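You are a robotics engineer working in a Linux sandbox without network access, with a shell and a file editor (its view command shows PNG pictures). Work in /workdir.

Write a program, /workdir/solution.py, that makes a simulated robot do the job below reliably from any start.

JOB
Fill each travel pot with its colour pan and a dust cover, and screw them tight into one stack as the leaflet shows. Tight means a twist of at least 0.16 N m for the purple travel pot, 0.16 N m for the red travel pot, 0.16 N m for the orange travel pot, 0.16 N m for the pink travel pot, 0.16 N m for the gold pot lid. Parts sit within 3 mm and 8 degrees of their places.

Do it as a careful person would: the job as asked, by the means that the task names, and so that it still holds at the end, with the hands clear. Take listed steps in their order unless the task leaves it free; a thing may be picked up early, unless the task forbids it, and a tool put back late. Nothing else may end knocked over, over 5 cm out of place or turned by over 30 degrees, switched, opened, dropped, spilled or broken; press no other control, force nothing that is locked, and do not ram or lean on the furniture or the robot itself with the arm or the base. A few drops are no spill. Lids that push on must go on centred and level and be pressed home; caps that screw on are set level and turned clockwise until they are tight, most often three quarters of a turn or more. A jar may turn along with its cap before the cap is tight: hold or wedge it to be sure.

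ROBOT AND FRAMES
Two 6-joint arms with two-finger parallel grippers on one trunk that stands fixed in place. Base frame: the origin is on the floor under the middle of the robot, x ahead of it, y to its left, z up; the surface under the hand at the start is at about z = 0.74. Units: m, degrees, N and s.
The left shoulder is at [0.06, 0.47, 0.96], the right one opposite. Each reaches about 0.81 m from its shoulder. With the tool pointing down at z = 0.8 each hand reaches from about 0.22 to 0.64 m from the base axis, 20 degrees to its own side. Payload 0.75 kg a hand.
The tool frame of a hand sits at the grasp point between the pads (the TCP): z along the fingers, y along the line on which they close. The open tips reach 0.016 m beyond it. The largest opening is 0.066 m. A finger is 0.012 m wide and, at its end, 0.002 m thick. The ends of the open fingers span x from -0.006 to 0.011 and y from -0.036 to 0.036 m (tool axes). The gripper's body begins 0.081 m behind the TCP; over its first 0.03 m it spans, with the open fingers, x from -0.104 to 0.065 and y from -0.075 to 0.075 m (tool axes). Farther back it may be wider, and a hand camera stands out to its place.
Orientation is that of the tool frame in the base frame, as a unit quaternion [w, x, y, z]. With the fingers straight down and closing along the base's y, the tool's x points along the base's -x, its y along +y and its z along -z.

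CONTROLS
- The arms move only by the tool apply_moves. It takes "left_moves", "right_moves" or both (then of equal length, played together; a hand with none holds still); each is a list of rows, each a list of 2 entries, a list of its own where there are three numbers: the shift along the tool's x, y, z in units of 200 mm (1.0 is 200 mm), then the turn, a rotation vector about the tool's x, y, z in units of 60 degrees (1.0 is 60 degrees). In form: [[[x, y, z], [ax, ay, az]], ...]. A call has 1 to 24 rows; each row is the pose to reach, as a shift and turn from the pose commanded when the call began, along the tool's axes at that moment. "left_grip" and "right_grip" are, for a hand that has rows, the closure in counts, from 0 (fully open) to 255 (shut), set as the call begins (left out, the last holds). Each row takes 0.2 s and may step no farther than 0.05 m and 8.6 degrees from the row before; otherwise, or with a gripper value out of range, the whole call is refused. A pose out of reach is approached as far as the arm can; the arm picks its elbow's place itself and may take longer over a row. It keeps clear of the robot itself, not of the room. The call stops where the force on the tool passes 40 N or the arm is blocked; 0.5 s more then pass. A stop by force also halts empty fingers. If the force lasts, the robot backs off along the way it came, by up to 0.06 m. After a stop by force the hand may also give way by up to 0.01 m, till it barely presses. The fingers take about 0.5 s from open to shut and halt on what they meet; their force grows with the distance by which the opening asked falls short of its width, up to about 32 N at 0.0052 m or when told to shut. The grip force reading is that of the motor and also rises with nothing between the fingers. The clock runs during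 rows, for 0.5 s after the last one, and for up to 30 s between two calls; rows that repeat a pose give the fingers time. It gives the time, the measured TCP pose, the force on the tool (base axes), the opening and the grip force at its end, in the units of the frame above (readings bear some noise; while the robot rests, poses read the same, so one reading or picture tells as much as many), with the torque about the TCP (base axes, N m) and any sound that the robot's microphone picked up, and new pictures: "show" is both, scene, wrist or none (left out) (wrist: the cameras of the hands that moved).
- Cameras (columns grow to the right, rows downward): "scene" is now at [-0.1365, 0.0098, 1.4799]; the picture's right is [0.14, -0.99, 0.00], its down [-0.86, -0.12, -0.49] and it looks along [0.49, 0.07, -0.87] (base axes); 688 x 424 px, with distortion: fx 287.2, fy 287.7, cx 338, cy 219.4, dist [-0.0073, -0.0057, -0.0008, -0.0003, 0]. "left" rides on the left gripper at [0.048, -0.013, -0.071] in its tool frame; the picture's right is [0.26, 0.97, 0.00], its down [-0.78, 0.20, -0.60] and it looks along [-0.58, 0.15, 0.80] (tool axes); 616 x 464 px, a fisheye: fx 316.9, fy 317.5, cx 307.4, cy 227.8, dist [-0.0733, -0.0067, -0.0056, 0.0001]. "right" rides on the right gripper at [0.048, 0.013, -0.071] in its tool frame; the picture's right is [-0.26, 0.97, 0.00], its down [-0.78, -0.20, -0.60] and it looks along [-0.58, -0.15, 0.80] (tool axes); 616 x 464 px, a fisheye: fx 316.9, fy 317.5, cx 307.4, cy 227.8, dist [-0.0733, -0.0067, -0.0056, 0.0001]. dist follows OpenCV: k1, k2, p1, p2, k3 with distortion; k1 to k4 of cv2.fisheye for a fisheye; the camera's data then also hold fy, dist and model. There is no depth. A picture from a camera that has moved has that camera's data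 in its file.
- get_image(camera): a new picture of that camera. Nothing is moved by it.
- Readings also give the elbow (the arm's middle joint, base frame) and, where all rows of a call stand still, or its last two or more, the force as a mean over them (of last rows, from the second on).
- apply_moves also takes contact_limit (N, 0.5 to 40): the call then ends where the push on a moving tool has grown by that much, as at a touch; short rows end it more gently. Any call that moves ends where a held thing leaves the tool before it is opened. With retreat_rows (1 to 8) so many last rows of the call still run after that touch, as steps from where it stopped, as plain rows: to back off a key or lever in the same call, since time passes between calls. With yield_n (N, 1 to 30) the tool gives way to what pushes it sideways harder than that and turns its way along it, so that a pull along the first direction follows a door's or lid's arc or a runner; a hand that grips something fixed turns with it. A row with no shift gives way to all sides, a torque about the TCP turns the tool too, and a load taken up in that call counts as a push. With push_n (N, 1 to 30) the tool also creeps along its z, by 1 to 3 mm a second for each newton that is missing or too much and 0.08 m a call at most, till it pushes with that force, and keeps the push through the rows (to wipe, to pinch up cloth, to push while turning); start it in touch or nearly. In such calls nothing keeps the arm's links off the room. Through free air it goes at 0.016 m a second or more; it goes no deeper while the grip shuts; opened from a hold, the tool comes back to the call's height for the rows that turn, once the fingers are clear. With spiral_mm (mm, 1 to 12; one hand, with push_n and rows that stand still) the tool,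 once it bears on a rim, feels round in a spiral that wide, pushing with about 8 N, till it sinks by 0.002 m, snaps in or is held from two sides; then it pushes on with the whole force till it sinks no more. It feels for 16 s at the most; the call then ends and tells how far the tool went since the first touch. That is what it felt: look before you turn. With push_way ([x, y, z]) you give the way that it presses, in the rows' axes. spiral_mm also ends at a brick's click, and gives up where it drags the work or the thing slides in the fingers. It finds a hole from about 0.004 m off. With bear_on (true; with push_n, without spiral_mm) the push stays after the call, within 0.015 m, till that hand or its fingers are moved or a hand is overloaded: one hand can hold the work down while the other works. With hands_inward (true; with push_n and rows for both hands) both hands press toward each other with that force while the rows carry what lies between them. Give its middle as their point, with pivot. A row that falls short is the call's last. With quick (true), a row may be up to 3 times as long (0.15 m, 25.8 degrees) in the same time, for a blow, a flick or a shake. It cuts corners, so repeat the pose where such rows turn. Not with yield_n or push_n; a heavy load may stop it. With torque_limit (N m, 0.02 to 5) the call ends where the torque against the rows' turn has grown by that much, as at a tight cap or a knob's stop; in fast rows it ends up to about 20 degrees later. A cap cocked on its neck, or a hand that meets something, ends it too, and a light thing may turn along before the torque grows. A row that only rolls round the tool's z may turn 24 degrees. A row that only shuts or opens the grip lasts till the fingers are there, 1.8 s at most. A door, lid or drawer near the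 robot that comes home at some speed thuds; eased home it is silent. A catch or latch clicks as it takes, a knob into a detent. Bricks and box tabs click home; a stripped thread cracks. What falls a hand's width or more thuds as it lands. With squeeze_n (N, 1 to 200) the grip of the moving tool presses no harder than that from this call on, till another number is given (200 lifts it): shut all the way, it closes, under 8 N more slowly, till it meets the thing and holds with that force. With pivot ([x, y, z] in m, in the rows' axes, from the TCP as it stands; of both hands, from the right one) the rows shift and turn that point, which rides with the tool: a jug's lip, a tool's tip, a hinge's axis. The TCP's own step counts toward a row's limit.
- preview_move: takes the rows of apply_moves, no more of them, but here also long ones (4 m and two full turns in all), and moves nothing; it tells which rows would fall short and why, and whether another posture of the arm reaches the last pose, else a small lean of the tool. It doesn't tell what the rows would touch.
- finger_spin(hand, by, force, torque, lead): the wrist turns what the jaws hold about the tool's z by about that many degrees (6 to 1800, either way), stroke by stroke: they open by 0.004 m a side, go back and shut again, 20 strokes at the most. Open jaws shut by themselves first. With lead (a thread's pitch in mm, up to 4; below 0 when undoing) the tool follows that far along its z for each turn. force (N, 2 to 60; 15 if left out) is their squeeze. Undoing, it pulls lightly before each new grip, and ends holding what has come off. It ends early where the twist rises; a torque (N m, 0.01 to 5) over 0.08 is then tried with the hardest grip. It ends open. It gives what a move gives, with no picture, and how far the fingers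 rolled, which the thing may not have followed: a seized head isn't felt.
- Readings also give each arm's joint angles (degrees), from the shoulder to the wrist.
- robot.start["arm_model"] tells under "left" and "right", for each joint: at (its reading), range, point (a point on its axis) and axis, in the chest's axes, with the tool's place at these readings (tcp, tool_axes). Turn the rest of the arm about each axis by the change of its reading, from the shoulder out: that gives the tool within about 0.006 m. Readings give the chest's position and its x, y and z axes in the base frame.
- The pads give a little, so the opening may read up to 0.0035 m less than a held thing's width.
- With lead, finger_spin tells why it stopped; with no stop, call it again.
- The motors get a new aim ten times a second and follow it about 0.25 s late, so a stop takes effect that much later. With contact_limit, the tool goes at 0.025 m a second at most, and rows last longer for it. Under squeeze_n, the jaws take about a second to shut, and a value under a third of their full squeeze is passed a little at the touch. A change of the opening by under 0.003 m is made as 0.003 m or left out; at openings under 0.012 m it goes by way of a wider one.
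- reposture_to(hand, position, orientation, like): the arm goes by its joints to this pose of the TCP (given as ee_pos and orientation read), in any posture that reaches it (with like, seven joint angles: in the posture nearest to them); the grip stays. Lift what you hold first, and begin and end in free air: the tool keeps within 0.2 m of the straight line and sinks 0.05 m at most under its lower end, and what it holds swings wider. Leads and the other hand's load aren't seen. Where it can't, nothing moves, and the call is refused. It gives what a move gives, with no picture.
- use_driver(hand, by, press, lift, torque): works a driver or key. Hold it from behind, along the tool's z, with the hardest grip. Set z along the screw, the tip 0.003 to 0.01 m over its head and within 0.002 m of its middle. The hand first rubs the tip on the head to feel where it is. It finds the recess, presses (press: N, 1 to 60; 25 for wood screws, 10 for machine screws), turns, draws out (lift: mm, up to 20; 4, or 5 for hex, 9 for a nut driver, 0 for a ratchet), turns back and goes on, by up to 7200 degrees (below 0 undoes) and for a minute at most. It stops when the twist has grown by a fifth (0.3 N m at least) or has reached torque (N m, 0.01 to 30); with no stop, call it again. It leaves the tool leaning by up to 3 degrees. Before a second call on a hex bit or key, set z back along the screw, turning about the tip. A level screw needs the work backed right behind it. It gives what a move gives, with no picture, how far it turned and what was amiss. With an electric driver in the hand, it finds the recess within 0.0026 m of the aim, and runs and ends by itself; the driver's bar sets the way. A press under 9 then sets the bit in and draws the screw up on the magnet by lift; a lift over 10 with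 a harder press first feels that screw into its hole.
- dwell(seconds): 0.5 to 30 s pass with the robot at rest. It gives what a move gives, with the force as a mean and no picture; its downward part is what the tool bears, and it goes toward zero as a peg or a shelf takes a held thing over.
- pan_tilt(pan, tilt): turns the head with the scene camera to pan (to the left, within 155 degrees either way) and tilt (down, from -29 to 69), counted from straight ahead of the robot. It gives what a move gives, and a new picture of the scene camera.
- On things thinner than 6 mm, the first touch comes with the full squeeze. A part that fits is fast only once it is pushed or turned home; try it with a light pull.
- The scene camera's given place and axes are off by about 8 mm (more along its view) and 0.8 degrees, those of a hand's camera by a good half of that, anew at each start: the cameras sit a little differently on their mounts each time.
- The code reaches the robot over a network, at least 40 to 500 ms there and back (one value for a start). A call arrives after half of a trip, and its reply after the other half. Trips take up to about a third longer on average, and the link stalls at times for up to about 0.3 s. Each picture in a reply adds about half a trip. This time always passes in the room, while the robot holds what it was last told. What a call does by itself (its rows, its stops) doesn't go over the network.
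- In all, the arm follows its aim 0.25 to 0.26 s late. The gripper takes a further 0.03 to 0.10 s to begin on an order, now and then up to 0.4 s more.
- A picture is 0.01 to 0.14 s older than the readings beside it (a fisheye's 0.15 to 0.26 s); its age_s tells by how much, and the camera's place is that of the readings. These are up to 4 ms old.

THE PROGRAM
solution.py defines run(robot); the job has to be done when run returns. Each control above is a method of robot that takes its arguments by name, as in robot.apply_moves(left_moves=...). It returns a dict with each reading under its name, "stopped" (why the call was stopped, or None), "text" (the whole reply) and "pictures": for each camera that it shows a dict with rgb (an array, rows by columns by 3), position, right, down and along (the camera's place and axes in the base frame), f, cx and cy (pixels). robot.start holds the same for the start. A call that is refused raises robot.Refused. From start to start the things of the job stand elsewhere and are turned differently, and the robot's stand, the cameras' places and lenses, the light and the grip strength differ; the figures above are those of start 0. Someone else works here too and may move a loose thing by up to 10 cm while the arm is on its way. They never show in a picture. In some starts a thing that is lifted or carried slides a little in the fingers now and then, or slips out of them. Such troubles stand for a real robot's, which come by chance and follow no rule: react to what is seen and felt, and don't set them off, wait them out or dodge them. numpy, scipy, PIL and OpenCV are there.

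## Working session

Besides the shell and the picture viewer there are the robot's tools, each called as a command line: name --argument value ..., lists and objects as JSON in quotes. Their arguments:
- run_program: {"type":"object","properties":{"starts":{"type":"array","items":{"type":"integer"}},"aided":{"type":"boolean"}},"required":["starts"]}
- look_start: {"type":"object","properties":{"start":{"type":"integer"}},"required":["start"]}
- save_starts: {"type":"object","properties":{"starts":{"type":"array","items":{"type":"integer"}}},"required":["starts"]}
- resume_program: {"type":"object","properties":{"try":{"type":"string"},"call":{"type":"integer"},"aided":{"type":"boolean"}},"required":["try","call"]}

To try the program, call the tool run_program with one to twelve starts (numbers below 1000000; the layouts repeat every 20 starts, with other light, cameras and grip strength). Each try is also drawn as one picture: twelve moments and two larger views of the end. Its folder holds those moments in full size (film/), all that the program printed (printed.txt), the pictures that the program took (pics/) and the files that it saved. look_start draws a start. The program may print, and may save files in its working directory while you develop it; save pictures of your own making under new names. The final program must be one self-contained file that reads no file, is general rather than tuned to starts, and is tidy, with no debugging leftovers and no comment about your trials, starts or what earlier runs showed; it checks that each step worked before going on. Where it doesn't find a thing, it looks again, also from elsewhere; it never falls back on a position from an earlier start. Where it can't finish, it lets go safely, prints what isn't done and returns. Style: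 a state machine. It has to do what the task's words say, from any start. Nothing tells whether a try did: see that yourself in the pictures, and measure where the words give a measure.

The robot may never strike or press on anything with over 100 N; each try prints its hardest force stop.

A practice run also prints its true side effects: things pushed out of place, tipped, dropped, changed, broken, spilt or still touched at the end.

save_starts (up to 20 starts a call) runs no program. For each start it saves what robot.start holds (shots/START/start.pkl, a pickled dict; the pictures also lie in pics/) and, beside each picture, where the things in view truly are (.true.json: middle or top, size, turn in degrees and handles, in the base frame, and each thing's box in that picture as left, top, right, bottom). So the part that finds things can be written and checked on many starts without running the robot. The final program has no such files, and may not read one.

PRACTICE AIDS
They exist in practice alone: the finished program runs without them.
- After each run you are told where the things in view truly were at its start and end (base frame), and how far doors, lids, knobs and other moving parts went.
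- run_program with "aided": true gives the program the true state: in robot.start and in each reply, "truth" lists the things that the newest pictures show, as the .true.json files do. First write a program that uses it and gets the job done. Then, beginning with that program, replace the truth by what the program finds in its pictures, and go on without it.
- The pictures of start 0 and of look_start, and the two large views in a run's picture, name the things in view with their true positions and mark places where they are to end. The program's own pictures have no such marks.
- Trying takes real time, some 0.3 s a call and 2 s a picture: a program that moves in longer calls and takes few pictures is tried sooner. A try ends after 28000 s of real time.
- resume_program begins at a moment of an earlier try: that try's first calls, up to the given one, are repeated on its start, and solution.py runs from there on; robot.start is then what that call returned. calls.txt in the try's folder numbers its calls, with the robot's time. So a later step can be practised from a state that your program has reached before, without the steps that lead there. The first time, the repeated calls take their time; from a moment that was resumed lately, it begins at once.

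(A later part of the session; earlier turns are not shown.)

```bash
cd /workdir && ls && wc -l src/* && cat mk.sh && cat src/d_job.py
```

```text
dev
mk.sh
pics
runs
shots
solution.py
src
src_v0
src_v1
start0
view
  297 src/a_arm.py
  315 src/b_view.py
  218 src/c_bench.py
  480 src/d_job.py
 1310 total
#!/bin/sh
cd /workdir; cat src/a_*.py src/b_*.py src/c_*.py src/d_*.py "$@" > solution.py; python3 -c "import ast;ast.parse(open('solution.py').read())"; wc -l solution.py


BASE = "black pot"
STEPS = [name for colour in ("purple", "red", "orange", "pink") for name in (colour + " pot", colour + " pan", "cover")] + ["lid"]
SHAPES = [POT, PAN, COVER] * 4 + [LID]
PITCH, THREAD = 25.3 * MM, 4.0 * MM
SEATS = {PAN: 9.7 * MM, COVER: 21.0 * MM}
STROKE = 150.0
SWINGS = np.arange(-STROKE, STROKE + 1, 15)
TRIES, CARRIES = 8, 60
# Stances of the left hand; the right one takes their mirror images.
PARK = np.array([0.25, 0.4, 1.02, 0, 0])
LOOKOUTS = np.array([[0.33, 0.22, 0.95, 43, 0], [0.45, 0.24, 0.95, 30, 0], [0.57, 0.2, 0.94, 25, 15], [0.47, 0.02, 0.93, -20, 22],
                     [0.34, 0.03, 0.91, 100, 0]])
MORE_LOOKOUTS = np.array([[0.42, 0.33, 0.93, 140, 0], [0.4, 0.1, 0.91, -70, 0], [0.28, 0.1, 0.91, 30, 0], [0.5, 0.35, 0.94, -30, 0]])


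def mirrored(hand, stance):
    return stance * [1, hand.side, 1, hand.side, 1]


def pots_on(steps):
    """How many pots are screwed on after so many steps; the lid counts as one."""
    return (steps + 2) // 3


class Job:
    """The state machine. Each state does one step, checks it and returns the next state."""

    def __init__(self, robot):
        self.robot = robot
        self.hands = [Hand(robot, "left"), Hand(robot, "right")]
        self.parked = dict.fromkeys(self.hands, False)
        self.bench = self.site = self.builder = self.holder = self.holder_way = self.stack = self.top = None
        self.done, self.carries, self.troubles = 0, 0, []

    def run(self):
        state = self.survey
        while state and self.troubles.count(self.done) < TRIES + 3:
            try:
                state = state()
            except (Trouble, self.robot.Refused) as trouble:
                print("Trouble after %d of %d steps: %s" % (self.done, len(STEPS), trouble))
                self.troubles.append(self.done)
                state = self.recover
        print("Not done: " + ", ".join(STEPS[self.done:]) if self.done < len(STEPS) else "The stack is filled and tight.")

    # Moves

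    def park(self, hand):
        if not self.parked[hand]:
            if self.bench and hand.stance()[4] < 60:
                hand.go(*self.bench.route(hand, mirrored(hand, PARK), self.bench.parts), speed=0.25)
            else:
                hand.swing_to(mirrored(hand, PARK))
            self.parked[hand] = True

    def travel(self, hand, goal, **options):
        self.park(self.hands[hand is self.hands[0]])
        self.parked[hand] = False
        way = self.bench.route(hand, goal, self.bench.others(hand.load and hand.load.part)) if self.bench else [goal]
        hand.go(*way, speed=0.15 if hand.load else 0.25, **options)

    def close(self, hand, width):
        hand.grip(0)
        if not hand.holds(width):
            raise Trouble("no proper hold")

    def take(self, hand, part, foot, swing, tilt):
        """Comes down on a part and grips it."""
        stance = gripping(hand, part.shape, foot, swing, tilt)
        hand.go(stance, width=part.shape.opening)
        hand.settle(stance, 0.0008, 0.001, 3)
        self.close(hand, part.shape.width)
        hand.load = Load(hand, part, foot)
        hand.load.foot[1] = 0

    def let_go(self, hand, gap=0.016, rise=HOVER):
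        hand.grip(hand.width + gap)
        hand.load = None
        hand.go(hand.drawn_in(hand.stance() + rise * RISE))

    def pick(self, hand, part, stance):
        self.travel(hand, stance + HOVER * RISE, width=OPEN, picture=True)
        foot = self.find_part(View(hand), part).place
        part.place = np.r_[foot[:2], TABLE]
        self.take(hand, part, (foot + part.place) / 2, *stance[3:])
        hand.go(hand.stance() + 0.025 * RISE)

    def put(self, hand, spot, swing):
        load = hand.load
        tilt = np.clip(load.tilt(), -15, 45)
        self.travel(hand, hand.bringing(load.foot, spot, swing, tilt) + 0.025 * RISE, picture=True)
        seen = self.find_load(View(hand))
        stance = hand.bringing(load.foot, spot + 0.004 * UP * (not seen), swing, load.tilt())
        if not hand.can_take(stance):
            stance = hand.bringing(load.foot, spot + load.part.shape.radius * np.sin(abs(load.tilt() - tilt) * DEG) * UP, swing, tilt)
        hand.go(stance)
        if hand.stance()[2] > stance[2] + 0.001:
            hand.go(stance - 0.0005 * RISE, free=False)
        load.part.place = spot
        self.let_go(hand)

    def carry(self, part, plan):
        self.carries += 1
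        if not plan or self.carries > CARRIES:
            raise Trouble("no way to move the " + part.name)
        hand, stance, spot, swing = plan
        self.pick(hand, part, stance)
        self.put(hand, spot, swing)

    def stage(self, part, later):
        """Brings a part to where the builder can take it from straight above, or else nearer to there."""
        bench, builder = self.bench, self.builder
        spots, costs = bench.free_spots(part, self.site)
        beyond = ~builder.reaches(gripping(builder, part.shape, spots, 0, 0) + (HOVER + 0.02) * RISE)
        costs += beyond * (3 + 10 * apart(spots, builder.shoulder)) + 100 * (apart(spots, part.place) < 0.02)
        others = bench.others(part) + later

        def further(spot):
            cost = bench.grasp(builder, part.shape, spot, 0, others)[0]
            return cost if cost < 3 else 5 + bench.best_grasp([builder], part.shape, spot, others)

        self.carry(part, bench.plan_move(self.hands, part, spots, costs, further))

    def look_at_stack(self, swings):
        """Takes the builder to where it sees the top of the stack beside what it holds."""
        hand = self.builder
        tip = hand.load.foot[2] if hand.load else 0.022
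        stances = hand.bringing(np.array([0.03, 0, tip + 0.022]), self.stack.place + self.stack.height * UP, swings, 0)
        room = self.bench.room(hand, stances, OPEN, self.bench.others(self.stack, hand.load and hand.load.part))
        costs = abs(swings - hand.stance()[3]) / 90 + 100 * ~hand.reaches(stances) + 100 * np.maximum(0.015 - room, 0)
        self.travel(hand, hand.drawn_in(stances[costs.argmin()]), picture=True, **({} if hand.load else {"width": OPEN}))
        return View(hand), swings[costs.argmin()]

    def come_over_mouth(self, swings):
        """Brings the load just over the stack's mouth. Gives that stance."""
        hand, load = self.builder, self.builder.load
        view, swing = self.look_at_stack(swings)
        fit, screwed = self.find_load(view), load.part.shape not in SEATS
        if not fit or abs(load.tilt()) > (4 if screwed else 10) or abs(load.foot[0]) > (0.003 if screwed else 0.008):
            raise Trouble("the %s has slid in the fingers" % load.part.name)
        view.hide(fit.shape, fit.place, fit.axis)
        if not self.find_top(view, pots_on(self.done)):
            raise Trouble("the stack is not where it was")
        stance = hand.bringing(load.foot, self.top + (POT.height + 0.003) * UP, swing, 0 if screwed else load.tilt())
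        hand.go(stance + 0.012 * RISE, stance, speed=0.1)
        hand.settle(stance, 0.0007, 0.0015)
        self.bench.parts.remove(load.part)
        return stance

    def withdraw(self):
        """The holder lets go and leaves along the way it came."""
        holder, way = self.holder, self.holder_way
        holder.grip(OPEN)
        holder.go(*way[min(np.linalg.norm(way - holder.stance(), axis=1).argmin() + 1, len(way) - 1):])
        self.holder_way = None

    def lower_stack(self):
        hand = self.builder
        stance = hand.bringing(hand.load.foot, self.top + PITCH * UP, hand.stance()[3], 0)
        if hand.stance()[2] > stance[2] + 0.005:
            hand.go(stance, free=False)

    def free(self, hand):
        """Puts down what a hand still holds and takes it up into free air."""
        load = hand.load
        held = load and hand.width > load.part.shape.width - 0.005
        if held and load.part in self.bench.parts:
            hand.go(hand.drawn_in(hand.stance() + 0.02 * RISE), free=False)
            hand.swing_to(hand.stance())
            self.put(hand, *self.bench.rest_for(hand, self.site))
        else:
            if held and load.part.shape not in SEATS:
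                self.lower_stack()
            self.let_go(hand, 0.008 if hand.width < 0.04 else 0.016, 0.035)
            hand.swing_to(hand.stance())

    # Looks

    def find_part(self, view, part):
        fit = view.locate(part.shape, part.place, 0.008, 0.0012)
        if not fit or fit.support < 0.55:
            raise Trouble("the %s is not where it was" % part.name)
        return fit

    def find_load(self, view):
        """Measures how the load lies in the fingers."""
        hand, best = view.hand, None
        load, (position, turn) = hand.load, hand.pose()
        for pitch in (0, 7, -7, 14, -14, 22, -22):
            axis = turn @ rot([0, pitch * DEG, 0]) @ load.axis
            span = 0.008 if best else 0.003
            foot = view.search(load.part.shape, position + turn @ load.foot, lattice(span, turn[:, 0], span, turn[:, 2]), axis)
            fit = view.fit(load.part.shape, foot, axis, (0.0015,) * 3, 0.03)
            if fit and (not best or fit.support > best.support):
                best = fit
            if best and best.support > 0.8:
                break
        if best and best.support > 0.55:
            load.foot, load.axis = turn.T @ (best.place - position), turn.T @ best.axis
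            return best

    def find_top(self, view, pots, loose=0.0):
        """Finds the top pot of the stack, or its lid, if it stands level at the height it should."""
        foot = self.stack.place + (pots * PITCH + loose / 2) * UP
        fit = view.locate(LID if pots == pots_on(len(STEPS)) else SHOULDER, foot, 0.012, 0.003)
        if fit and fit.support > 0.65 and abs(fit.place[2] - foot[2]) < 0.004 + loose / 2:
            self.top, self.stack.place = fit.place, np.r_[fit.place[:2], TABLE]
            return fit

    def find_filling(self, view):
        """Finds the pan or cover of this step, if it lies flat in the top pot."""
        shape = SHAPES[self.done]
        view.keep_within(self.top + circle(0.0185, POT.height, 40))
        seat = self.top + SEATS[shape] * UP
        fit = view.locate(shape, seat, 0.002, 0.003)
        if fit and fit.support > 0.6 and abs(fit.place[2] - seat[2]) < 0.002 and view.name_of(shape, fit.place) == STEPS[self.done]:
            return fit

    def find_stack(self, views):
        """Finds a stack that has been moved."""
        foot = self.stack.place + pots_on(self.done) * PITCH * UP
        shifts = lattice(0.12, np.eye(3)[0], 0.12, np.eye(3)[1], 0.002)
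        fits = [view.locate(POT, view.search(POT, foot, shifts), 0.003) for view in views]
        fits = [fit for fit in fits if fit and fit.support > 0.6 and abs(fit.place[2] - foot[2]) < 0.006]
        if fits:
            self.stack.place = np.r_[max(group(fits, 0.008), key=len)[0].place[:2], TABLE]

    def tour(self, lookouts):
        views = []
        for hand in self.hands:
            for stance in mirrored(hand, lookouts):
                stance[2] = max(stance[2], TABLE + self.stack.height + 0.05 if self.stack else 0)
                self.travel(hand, hand.drawn_in(stance), width=OPEN, picture=True)
                views.append(View(hand))
        return views

    def take_stock(self, groups):
        """The parts still needed, by the best groups of sightings, and the names of those not seen."""
        parts, wanted = [], STEPS[self.done:] + [BASE] * (not self.stack)
        for members in sorted(groups, key=lambda members: -sum(fit.support for fit in members)):
            place = np.r_[np.median([fit.place[:2] for fit in members], axis=0), TABLE]
            if members[0].name in wanted and all(apart(place, part.place) > 0.03 for part in parts):
                wanted.remove(members[0].name)
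                parts.append(Part(members[0].name, members[0].shape, place))
        return parts, wanted

    # States

    def survey(self):
        """Finds all parts, and from them how the arms and cameras truly stand."""
        views = [] if self.troubles else [View(hand) for hand in self.hands]
        for hand in self.hands:
            self.park(hand)
        for lookouts in (LOOKOUTS, MORE_LOOKOUTS):
            views += self.tour(lookouts)
            for hand in self.hands:
                fit_mount(hand, [view for view in views if view.hand is hand])
            rough = [fit for view in views for fit in view.detect((POT, BALM, PAN), 0.012)]
            calibrate(self.hands, group(rough, 0.15), (100, 50, 25, 12, 6, 3, 3))
            for _ in range(2):
                calibrate(self.hands, group([fit for view in views for fit in view.detect(height_spread=0.003)], 0.008), (6, 3, 3, 3))
            parts, missing = self.take_stock(group([fit for view in views for fit in view.detect()], 0.008))
            if not missing:
                self.bench = Bench(views, parts)
                return self.choose_site
        raise Trouble("not found: " + ", ".join(missing))

    def choose_site(self):
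        """Chooses where the stack is built, which hand builds it and which one holds it."""
        bench, base = self.bench, self.bench.named(BASE)[0]
        spots, options = np.vstack([bench.spots, base.place]), []
        crowd = sum(0.3 * np.clip((0.125 - apart(spots, part.place)) / 0.05, 0, 1)
                    + (apart(spots, part.place) < (0.068 if part.name == STEPS[0] else 0.095)) for part in bench.others(base))
        for builder, holder in (self.hands, self.hands[::-1]):
            far = sum(not builder.reaches(gripping(builder, part.shape, part.place, 0, 0) + HOVER * RISE) for part in bench.parts)
            out, across = apart(spots, builder.shoulder), apart(spots, holder.shoulder)
            costs = crowd + 0.8 * far + 0.5 * (apart(spots, base.place) > 0) + 4 * out + 2 * abs(across - 0.6)
            usable = (out < 0.55) & (across > 0.49) & (across < 0.73) & (spots[:, 0] > 0.3)
            options += [(costs[k], spots[k], builder, holder) for k in np.flatnonzero(usable)]
        for _, spot, builder, holder in sorted(options, key=lambda option: option[0]):
            sweep = gripping(builder, POT, spot + PITCH * UP, SWINGS, 0)
            if bench.room(builder, sweep, OPEN, []).min() > 0.02 and all(
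                    bench.hold_height(holder, spot + shift, []) < TABLE + 0.09 for shift in circle(0.012, 0, 4)):
                self.site, self.builder, self.holder = spot, builder, holder
                return self.clear_site
        raise Trouble("no place to build the stack")

    def clear_site(self):
        """Moves off the parts that the growing stack would bar, and brings the balm pot to the site."""
        bench, base = self.bench, self.bench.named(BASE)[0]
        for part in bench.others(base):
            turn = max(step for step, name in enumerate(STEPS) if name == part.name)
            later = [Part(BASE, POT, self.site, POT.height + PITCH * pots_on(turn))]
            distance = apart(part.place, self.site)
            if distance < 0.064 or (distance < 0.2 and bench.best_grasp(self.hands, part.shape, part.place, bench.others(part, base) + later) > 3.5):
                self.stage(part, later)
                return self.clear_site
        if apart(base.place, self.site) < 0.01:
            self.stack = base
            return self.fetch
        plan = bench.plan_move(self.hands, base, self.site[None], np.zeros(1))
        if plan:
            self.carry(base, plan)
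        else:
            self.stage(base, [])
        return self.clear_site

    def fetch(self):
        """The builder takes the next part from straight above; one that is too far for that is brought nearer first."""
        if self.done == len(STEPS):
            return self.finish
        parts = self.bench.named(STEPS[self.done])
        if not parts:
            return self.search
        options = [(*self.bench.grasp(self.builder, part.shape, part.place, 0, self.bench.others(part)), part) for part in parts]
        cost, stance, part = min(options, key=lambda option: option[0] + 5 * apart(option[2].place, self.site))
        if cost > 3.5:
            self.stage(min(parts, key=lambda part: apart(part.place, self.builder.shoulder)), [])
            return self.fetch
        self.pick(self.builder, part, stance)
        return self.fill if part.shape in SEATS else self.set_on

    def fill(self):
        """Lowers a cover to its seat, or a pan as far as the fingers can follow, and lets it go."""
        hand = self.builder
        stance = self.come_over_mouth(SWINGS)
        if SHAPES[self.done] is PAN:
            stance[2] = self.top[2] + POT.height + 0.018
        else:
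            stance[2] -= POT.height - SEATS[COVER]
        hand.go(stance)
        self.let_go(hand, 0.009, 0.023)
        return self.inspect

    def set_on(self):
        """Sets a pot or the lid on the neck and starts its thread."""
        above = self.come_over_mouth(np.array([STROKE]))
        self.builder.go(above - (0.003 + POT.height - PITCH - THREAD) * RISE, free=False)
        if self.run_down() < 0.0007:
            raise Trouble("the thread has not caught")
        return self.hold

    def run_down(self):
        """Turns under a push, so that the stack does not turn along. Gives how far the part has sunk."""
        hand = self.builder
        hand.press(0.007)
        height = hand.stance()[2]
        hand.roll(2 * STROKE)
        hand.press(0)
        return height - hand.stance()[2]

    def hold(self):
        """The other hand takes hold of the pot below the joint; a low stack is lifted for that."""
        hand, holder = self.builder, self.holder
        seam = self.top[2] + PITCH
        height = self.bench.hold_height(holder, hand.load.place(), self.bench.others(self.stack), seam - 0.016)
        if height == np.inf:
            raise Trouble("no room to hold the stack")
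        self.parked[holder], way = False, holder.way_out(holding(holder, hand.load.place(), height))
        holder.swing_to(way[-1])
        if height + 0.016 - seam > 0.002:
            hand.go(hand.stance() + (height + 0.016 - seam) * RISE, free=False)
        self.holder_way = way = holder.way_out(holding(holder, hand.load.place(), hand.load.place()[2] - 0.018))
        holder.go(*way[-2::-1], width=OPEN)
        holder.settle(way[0], 0.0012, 0.0025, 3)
        self.close(holder, POT.width)
        return self.tighten

    def tighten(self):
        """Turns stroke by stroke until the wrist, which gives a degree for each 0.12 N m, stays far enough behind."""
        hand, strained = self.builder, 0
        for _ in range(4):
            hand.grip(OPEN)
            hand.roll(hand.stance()[3] - STROKE)
            self.close(hand, hand.load.part.shape.width)
            lag = 0
            while hand.stance()[3] > -STROKE:
                step = 20 if lag < 1.3 else 5
                lag = hand.roll(step)
                strained += step * (lag > 2.3)
                if lag > 3.3 or strained > 40:
                    hand.roll(-lag)
                    return self.set_down
            hand.roll(-max(lag, 0.5))
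        raise Trouble("the joint does not get tight")

    def set_down(self):
        self.withdraw()
        self.lower_stack()
        self.let_go(self.builder, rise=0.035)
        return self.inspect

    def inspect(self):
        """Looks whether the part of this step is in its place."""
        shape, pots = SHAPES[self.done], pots_on(self.done + 1)
        self.stack.height = pots * PITCH + (LID if shape is LID else POT).height
        view, _ = self.look_at_stack(SWINGS)
        if not self.find_top(view, pots) or (shape in SEATS and not self.find_filling(view)):
            raise Trouble("the %s is not in its place" % STEPS[self.done])
        self.done += 1
        return self.fetch

    def recover(self):
        """Frees the hands and goes on from what is then seen, unless the troubles do not end."""
        if self.holder_way is not None:
            self.builder.grip(0)
            self.withdraw()
        for hand in self.hands:
            if not self.parked[hand] and hand.stance()[4] < 60:
                self.free(hand)
        if self.troubles.count(self.done) >= TRIES or self.done == len(STEPS):
            return self.finish
        return self.review if self.stack else self.search if self.bench else self.survey

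    def review(self):
        """Looks whether the part of this step has got onto the stack."""
        shape, pots = SHAPES[self.done], pots_on(self.done + 1)
        self.stack.height = pots * PITCH + (LID if shape is LID else POT).height + 0.005
        view, _ = self.look_at_stack(SWINGS)
        if shape not in SEATS and self.find_top(view, pots, THREAD):
            return self.retake
        if not self.find_top(view, pots_on(self.done)):
            self.top = None
        elif shape in SEATS and self.find_filling(view):
            self.done += 1
        return self.search

    def search(self):
        """Finds the parts that are left anew, and the stack if it has been moved."""
        fits, before = [], self.bench.others(self.stack)
        for lookouts in (LOOKOUTS, MORE_LOOKOUTS):
            views = self.tour(lookouts)
            if self.stack and self.top is None:
                self.find_stack(views)
            fits += [fit for view in views for fit in self.bench.sightings(view, self.stack)]
            parts, missing = self.take_stock(group(fits, 0.008))
            if not missing:
                break
        needed = STEPS[self.done] if self.stack else BASE
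        parts += [old for old in before if old.name in missing and old.name != needed and all(apart(old.place, new.place) > 0.03 for new in parts)]
        self.bench.parts = parts + [self.stack] * bool(self.stack)
        if not self.stack:
            if needed in missing:
                raise Trouble("the balm pot is not found")
            return self.choose_site
        self.stack.height = pots_on(self.done) * PITCH + POT.height
        return self.centre if needed in missing else self.fetch

    def centre(self):
        """A part that is not on the table may lie askew on the stack: the fingers nudge it to the middle from two sides."""
        hand, rim = self.builder, self.stack.place + self.stack.height * UP
        self.stack.height += PITCH + 0.01
        for swing in (0, 90):
            stance = np.r_[rim + 0.018 * UP, swing, 0]
            self.travel(hand, stance + HOVER * RISE, width=OPEN)
            hand.go(stance)
            hand.settle(stance, 0.001, 0.001, 3)
            hand.grip(2 * SHAPES[self.done].radius + 0.002)
            self.let_go(hand, 0.03)
        raise Trouble("the %s was not found" % STEPS[self.done])

    def retake(self):
        """Grips a pot or the lid that stands on the stack, to go on with its thread."""
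        hand, foot, shape = self.builder, self.top, SHAPES[self.done]
        self.bench.parts = self.bench.others(*self.bench.named(STEPS[self.done]))
        self.top = self.stack.place + pots_on(self.done) * PITCH * UP
        self.travel(hand, gripping(hand, shape, foot, STROKE, 0) + HOVER * RISE)
        self.take(hand, Part(STEPS[self.done], shape, self.stack.place), foot, STROKE, 0)
        self.run_down()
        return self.hold

    def finish(self):
        for hand in self.hands:
            self.park(hand)


def run(robot):
    Job(robot).run()
```

```bash
cd /workdir && cat src/a_arm.py
```

```text
import cv2
import numpy as np
from scipy import ndimage

DEG, MM = np.pi / 180, 0.001
UP = np.array([0.0, 0.0, 1.0])
RISE = np.array([0.0, 0.0, 1.0, 0.0, 0.0])
TABLE = 0.74
JOINTS = [0, 1, 3, 4, 5, 6]
WRIST, REACH, OPEN, HOVER = 0.2, 0.592, 0.066, 0.048

# Balls (x, y, z, radius) that cover a finger, counted from its inner face, and the rest of the hand.
FINGER_BALLS = MM * np.array([[1 + side * x, y, z, radius] for side in (-1, 1) for x, y, z, radius in (
    (3, 1, 14, 2), (4, 3, 7, 3.5), (5, 5, -3, 5.5), (8, 10, -18, 9), (8, 16, -42, 14), (8, 31, -44, 13), (12, 25, -64, 19))])
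BODY_BALLS = MM * np.array([[x, y, -97, 17] for x in (-20, 0, 20) for y in (-59, -30, 0, 30, 59)] + [
    [-83, -6, -108, 22], [-83, 6, -108, 22], [-55, 0, -112, 22], [47, -13, -79, 19], [47, 13, -79, 19], [45, 0, -103, 22],
    [0, 0, -135, 45], [0, 0, -170, 45], [0, 0, -205, 45]])


def rot(vector):
    return cv2.Rodrigues(np.asarray(vector, float))[0]


def rotvec(matrix):
    v = 0.5 * np.array([matrix[2, 1] - matrix[1, 2], matrix[0, 2] - matrix[2, 0], matrix[1, 0] - matrix[0, 1]])
    s, c = np.linalg.norm(v), 0.5 * (np.trace(matrix) - 1)
    if c < -0.99:
        return cv2.Rodrigues(matrix)[0].ravel()
    return v if s < 1e-9 else v * np.arctan2(s, c) / s


def from_quaternion(q):
    v = np.asarray(q[1:], float)
    s = np.linalg.norm(v)
    return rot(v * 2 * np.arctan2(s, q[0]) / max(s, 1e-12))


def to_quaternion(matrix):
    v = rotvec(matrix)
    angle = np.linalg.norm(v)
    return [float(np.cos(angle / 2))] + (v * np.sin(angle / 2) / max(angle, 1e-12)).tolist()


def nearest_rotation(matrix):
    u, _, vt = np.linalg.svd(matrix)
    return u @ vt


def cross(a, b):
    return a[..., [1, 2, 0]] * b[..., [2, 0, 1]] - a[..., [2, 0, 1]] * b[..., [1, 2, 0]]


def unit(vectors):
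    return vectors / np.linalg.norm(vectors, axis=-1, keepdims=True)


def apart(a, b):
    """Distance as seen from above."""
    return np.hypot(a[..., 0] - b[..., 0], a[..., 1] - b[..., 1])


class Trouble(Exception):
    pass


class Hand:
    """One arm. A stance is [x, y, z, swing, tilt]: the true place of the TCP, the turn about the vertical
    counted from the line out of the shoulder, and the outward lean about the closing axis, in degrees."""

    def __init__(self, robot, name):
        self.robot, self.name = robot, name
        start = robot.start
        model = start["arm_model"][name]
        chest = np.array(start["chest position"])
        self.zero = np.array(model["at"])[JOINTS] * DEG
        self.limits = np.array(model["range"])[JOINTS] * DEG
        axes = np.array(model["axis"])[JOINTS]
        self.axes = axes / np.linalg.norm(axes, axis=1, keepdims=True)
        self.points = np.array(model["point"])[JOINTS] + chest
        self.tcp = np.array(model["tcp"]) + chest
        self.tool = nearest_rotation(np.array(model["tool_axes"]).T)
        self.shoulder = self.points[1]
        self.side = np.sign(self.shoulder[1])
        self.error = np.zeros(15)
        self.finger_fit = self.load = None
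        self.play = np.zeros((6, 2))
        self.play_cov = np.tile(np.diag([0.15, 0.06]) ** 2 * DEG ** 2, (6, 1, 1))
        self.read(start)
        self.aim = self.q + self.band(self.q)[0] / 2
        picture, (p, r) = start["pictures"][name], self.pose()
        lens = nearest_rotation(np.array([picture["right"], picture["down"], picture["along"]]).T)
        self.nominal_mount = r.T @ (picture["position"] - p), r.T @ lens

    def chain(self, q):
        turn, shift = np.eye(3), np.zeros(3)
        axes, points = np.empty((6, 3)), np.empty((6, 3))
        for j, angle in enumerate(q - self.zero):
            axes[j], points[j] = turn @ self.axes[j], turn @ self.points[j] + shift
            turn = turn @ rot(self.axes[j] * angle)
            shift = points[j] - turn @ self.points[j]
        return turn @ self.tcp + shift, turn @ self.tool, axes, points

    def solve(self, position, turn, q):
        for _ in range(25):
            p, r, axes, points = self.chain(q)
            miss = np.r_[position - p, 0.2 * rotvec(turn @ r.T)]
            if np.abs(miss).max() < 2e-6:
                return q
            jac = np.hstack([cross(axes, p - points), 0.2 * axes]).T
            step = np.linalg.solve(jac.T @ jac + 1e-7 * np.eye(6), jac.T @ miss)
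            q = q + step * min(1.0, 0.35 / np.abs(step).max())
        raise Trouble("out of reach")

    def read(self, reply):
        """Fuses the joint and pose readings, which bear independent noise."""
        self.reply = reply
        q = np.array(reply[self.name + "_joint angles"])[JOINTS] * DEG
        p, r, axes, points = self.chain(q)
        seen = from_quaternion(reply[self.name + "_orientation"])
        miss = np.r_[(reply[self.name + "_ee_pos"] - p) / 2e-4, rotvec(seen @ r.T) / 2e-3]
        jac = np.hstack([cross(axes, p - points) / 2e-4, axes / 2e-3]).T
        self.q = q + np.linalg.solve(jac.T @ jac + np.eye(6) / 6e-4 ** 2, jac.T @ miss)
        self.width = reply[self.name + "_gripper_width"]

    def pose(self, q=None):
        p, r, _, _ = self.chain((self.q if q is None else q) + self.error[:6])
        return p + self.error[6:9], r

    def mount(self, error=None):
        error = self.error[9:] if error is None else error
        return self.nominal_mount[0] + error[:3], rot(error[3:]) @ self.nominal_mount[1]

    def bearing(self, place):
        return np.arctan2(place[..., 1] - self.shoulder[1], place[..., 0] - self.shoulder[0])

    def attitude(self, stance):
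        heading, tilt = self.bearing(stance) + stance[..., 3] * DEG, stance[..., 4:] * DEG
        out = np.stack([np.cos(heading), np.sin(heading), 0 * heading], axis=-1)
        return np.stack([-np.cos(tilt) * out - np.sin(tilt) * UP, cross(UP, out), np.sin(tilt) * out - np.cos(tilt) * UP], axis=-1)

    def bringing(self, point, place, swing, tilt):
        """The stances that bring a point of the tool frame to a place."""
        stance = np.stack(np.broadcast_arrays(*np.moveaxis(place, -1, 0), swing, tilt), axis=-1)
        for _ in range(2):
            stance[..., :3] = place - self.attitude(stance) @ point
        return stance

    def stretch(self, stance):
        """The line from the shoulder to the wrist."""
        return stance[..., :3] - WRIST * self.attitude(stance)[..., 2] - self.shoulder - self.error[6:9]

    def reaches(self, stance):
        return np.linalg.norm(self.stretch(stance), axis=-1) < REACH

    def drawn_in(self, stance):
        """The stances, brought nearer to the shoulder where they are out of reach."""
        line = self.stretch(stance) * [1, 1, 0]
        share = np.sqrt((REACH + 0.006) ** 2 - self.stretch(stance)[..., 2:] ** 2) / np.linalg.norm(line, axis=-1, keepdims=True)
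        return np.concatenate([stance[..., :3] - line * np.maximum(1 - share, 0), stance[..., 3:]], axis=-1)

    def balls(self, stance, width):
        """Middles and radii of the balls that cover the hand and the foot of its load."""
        finger = FINGER_BALLS + [0, width / 2, 0, 0]
        balls = np.vstack([finger, finger * [1, -1, 1, 1], BODY_BALLS, *([self.load.balls()] if self.load else [])])
        return stance[..., None, :3] + balls[:, :3] @ np.swapaxes(self.attitude(stance), -1, -2), balls[:, 3]

    def stance(self):
        p, r = self.pose()
        swing = (np.arctan2(-r[0, 1], r[1, 1]) - self.bearing(p)) / DEG
        expected = self.side * self.q[5] / DEG
        swing = expected + (swing - expected + 180) % 360 - 180
        return np.r_[p, swing, np.arctan2(-r[2, 0], -r[2, 2]) / DEG]

    def joints(self, stance, near=None, spare=0.3 * DEG):
        if near is None:
            out = np.clip((np.linalg.norm(self.stretch(stance)) - 0.33) / 0.25, 0, 1)
            near = DEG * np.array([-self.side * self.bearing(stance) / DEG, 60 * out - 20, 130 - 60 * out, 0,
                                   70 - stance[4] - 25 * (stance[4] > 60), self.side * stance[3]])
        q = self.solve(stance[:3] - self.error[6:9], self.attitude(stance), near + self.error[:6]) - self.error[:6]
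        if (q < self.limits[:, 0] + spare).any() or (q > self.limits[:, 1] - spare).any():
            raise Trouble("a joint is at its end")
        return q

    def can_take(self, stance):
        """Whether the joints allow a stance, with the wrist well bent and clear of the robot's front."""
        try:
            q = self.joints(stance, spare=2.5 * DEG)
        except Trouble:
            return False
        wrist = self.chain(q)[3][4]
        return np.sign(60 - stance[4]) * q[4] > 14 * DEG and abs(q[3]) < 80 * DEG and wrist[0] + 0.6 * (wrist[2] - 0.82) > 0.225

    def band(self, q):
        """Middle and half width of the dead band of each joint (aim minus angle); both grow with its load."""
        p, r, axes, points = self.chain(q)
        masses = np.array([1.4, 1.0, 1.1])
        centres = np.array([(points[1] + points[2]) / 2, (points[2] + points[4]) / 2, p - 0.125 * r[:, 2]])
        load = [masses[k:] @ cross(centres[k:] - points[j], -UP) @ axes[j] for k, j in enumerate((1, 2, 4))]
        middle = np.array([0, -1.12 * load[0], -0.9 * load[1], 0, -1.0 * load[2], 0])
        half = np.array([0.18, 0.12 + 0.72 * abs(load[0]), abs(load[1]), 0.17, 0.26, 0.18])
        return middle * DEG + self.play[:, 0], half * DEG + self.play[:, 1]

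    def learn_play(self, miss, way):
        for j in np.flatnonzero(way * (abs(miss) < 1.0 * DEG)):
            self.play_cov[j] += np.diag([0.015, 0.004]) ** 2 * DEG ** 2
            row = np.array([1.0, way[j]])
            gain = self.play_cov[j] @ row / (row @ self.play_cov[j] @ row + (0.12 * DEG) ** 2)
            self.play[j] += gain * miss[j]
            self.play_cov[j] -= np.outer(gain, row @ self.play_cov[j])

    def resume(self, reply, aim):
        self.read(reply)
        self.aim = aim
        if reply["stopped"] or "out of reach" in reply["text"]:
            self.aim = self.q.copy()
            self.play_cov[:, 0, 0] += (0.2 * DEG) ** 2
            raise Trouble(reply["stopped"] or "out of reach")

    def send(self, aims, width=None, picture=False):
        """Plays joint aims as rows, in as many calls as they need."""
        poses, steps = [self.chain(self.aim)[:2]], [self.aim]
        for aim in aims:
            (p0, r0), (p1, r1), last = poses[-1], self.chain(aim)[:2], steps[-1]
            count = int(max(np.linalg.norm(p1 - p0) / 0.045, np.linalg.norm(rotvec(r0.T @ r1)) / (8.0 * DEG))) + 1
            for k in range(1, count + 1):
                steps.append(last + (aim - last) * k / count)
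                poses.append(self.chain(steps[-1])[:2])
        options = {} if width is None else {self.name + "_grip": round(255 * (1 - min(width / OPEN, 1)))}
        for batch in np.array_split(np.arange(1, len(steps)), (len(steps) + 22) // 24):
            p0, r0 = poses[batch[0] - 1]
            options[self.name + "_moves"] = [[(r0.T @ (p - p0) / 0.2).tolist(), (rotvec(r0.T @ r) / (60 * DEG)).tolist()]
                                             for p, r in poses[batch[0]:batch[-1] + 1]]
            if picture and batch[-1] == len(steps) - 1:
                options["show"] = "wrist"
            self.resume(self.robot.apply_moves(**options), steps[batch[-1]])

    def grip(self, width, picture=False):
        self.send([self.aim], width, picture)

    def holds(self, width):
        return -0.004 < self.width - width < 0.002

    def go(self, *stances, speed=0.15, free=True, **options):
        """Moves through stances with a gentle start and end. Each joint is led by its dead band, and is left in the
        middle of the band."""
        way_points = np.vstack([self.stance(), *stances])
        steps = np.diff(way_points, axis=0)
        lengths = np.r_[0, np.cumsum(np.maximum(np.linalg.norm(steps[:, :3], axis=1), np.linalg.norm(steps[:, 3:], axis=1) * speed / 36))]
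        count = int(np.ceil(max(lengths[-1] / speed * 7, 16 * np.sqrt(lengths[-1]), 1)))
        begin, q, at, way, aims = self.q, self.q, self.q, np.zeros(6), []
        for t in np.arange(1, count + 1) / count:
            q = self.joints(np.array([np.interp(lengths[-1] * t * t * (3 - 2 * t), lengths, c) for c in way_points.T]), q)
            middle, half = self.band(q)
            moves = np.abs(q - at) > 0.025 * DEG
            way, at = np.where(moves, np.sign(q - at), way), np.where(moves, q, at)
            aims.append(at + middle + way * half)
        self.send(aims + aims[-1:] * 2 + [at + middle], **options)
        if free:
            self.learn_play(at - self.q, way * (np.abs(self.q - begin) > 0.6 * DEG))

    def press(self, depth):
        """Bears straight down, as hard as the soft joints do at that depth below what is touched."""
        p, _, axes, points = self.chain(self.q)
        lever = cross(axes, p - points)[:, 2] * [0, 1, 1, 0, 0, 0]
        middle, half = self.band(self.q)
        aim = self.q + middle - lever * depth / (lever @ lever) - np.sign(lever * depth) * half * [0, 1, 0, 0, 0, 0]
        self.send([aim] * 2)

    def roll(self, angle, step=23):
        """Turns the last joint alone, clockwise as seen from above. Gives the degrees by which it stays behind."""
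        count, way = int(np.ceil(abs(angle) / step)), np.sign(self.axes[5] @ self.tool[:, 2])
        rows = [[[0, 0, 0], [0, 0, float(angle / 60 * min(k / count, 1))]] for k in range(1, count + 2)]
        self.resume(self.robot.apply_moves(**{self.name + "_moves": rows}), self.aim + way * angle * DEG * np.eye(6)[5])
        return way * (self.aim - self.q)[5] / DEG

    def settle(self, stance, sideways, upward, tries=5):
        """Goes to a stance and corrects until it is met."""
        for _ in range(tries):
            miss = self.pose()[0] - stance[:3]
            if np.linalg.norm(miss[:2]) < sideways and abs(miss[2]) < upward:
                return
            self.go(stance)

    def way_out(self, stance):
        """Stances that lead a level hand back from what it holds, upward, and then toward its own side."""
        way = [stance + np.r_[rise * UP - back * self.attitude(stance)[:, 2], 0, 0] for back, rise in (
            (0, 0), (0.022, 0), (0.045, 0), (0.065, 0.025), (0.085, 0.05), (0.085, 0.11))]
        way[-1][:3] = self.shoulder + rot(self.side * 20 * DEG * UP) @ (way[-1][:3] - self.shoulder)
        return np.array(way)

    def swing_to(self, stance):
        """A free move by the joints, which also makes the commanded pose known exactly."""
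        q = self.joints(stance)
        aim = q + self.band(q)[0]
        p, r, _, _ = self.chain(aim)
        self.resume(self.robot.reposture_to(hand=self.name, position=p.tolist(), orientation=to_quaternion(r),
                                            like=np.insert(aim / DEG, 2, 0.0).tolist()), aim)
```

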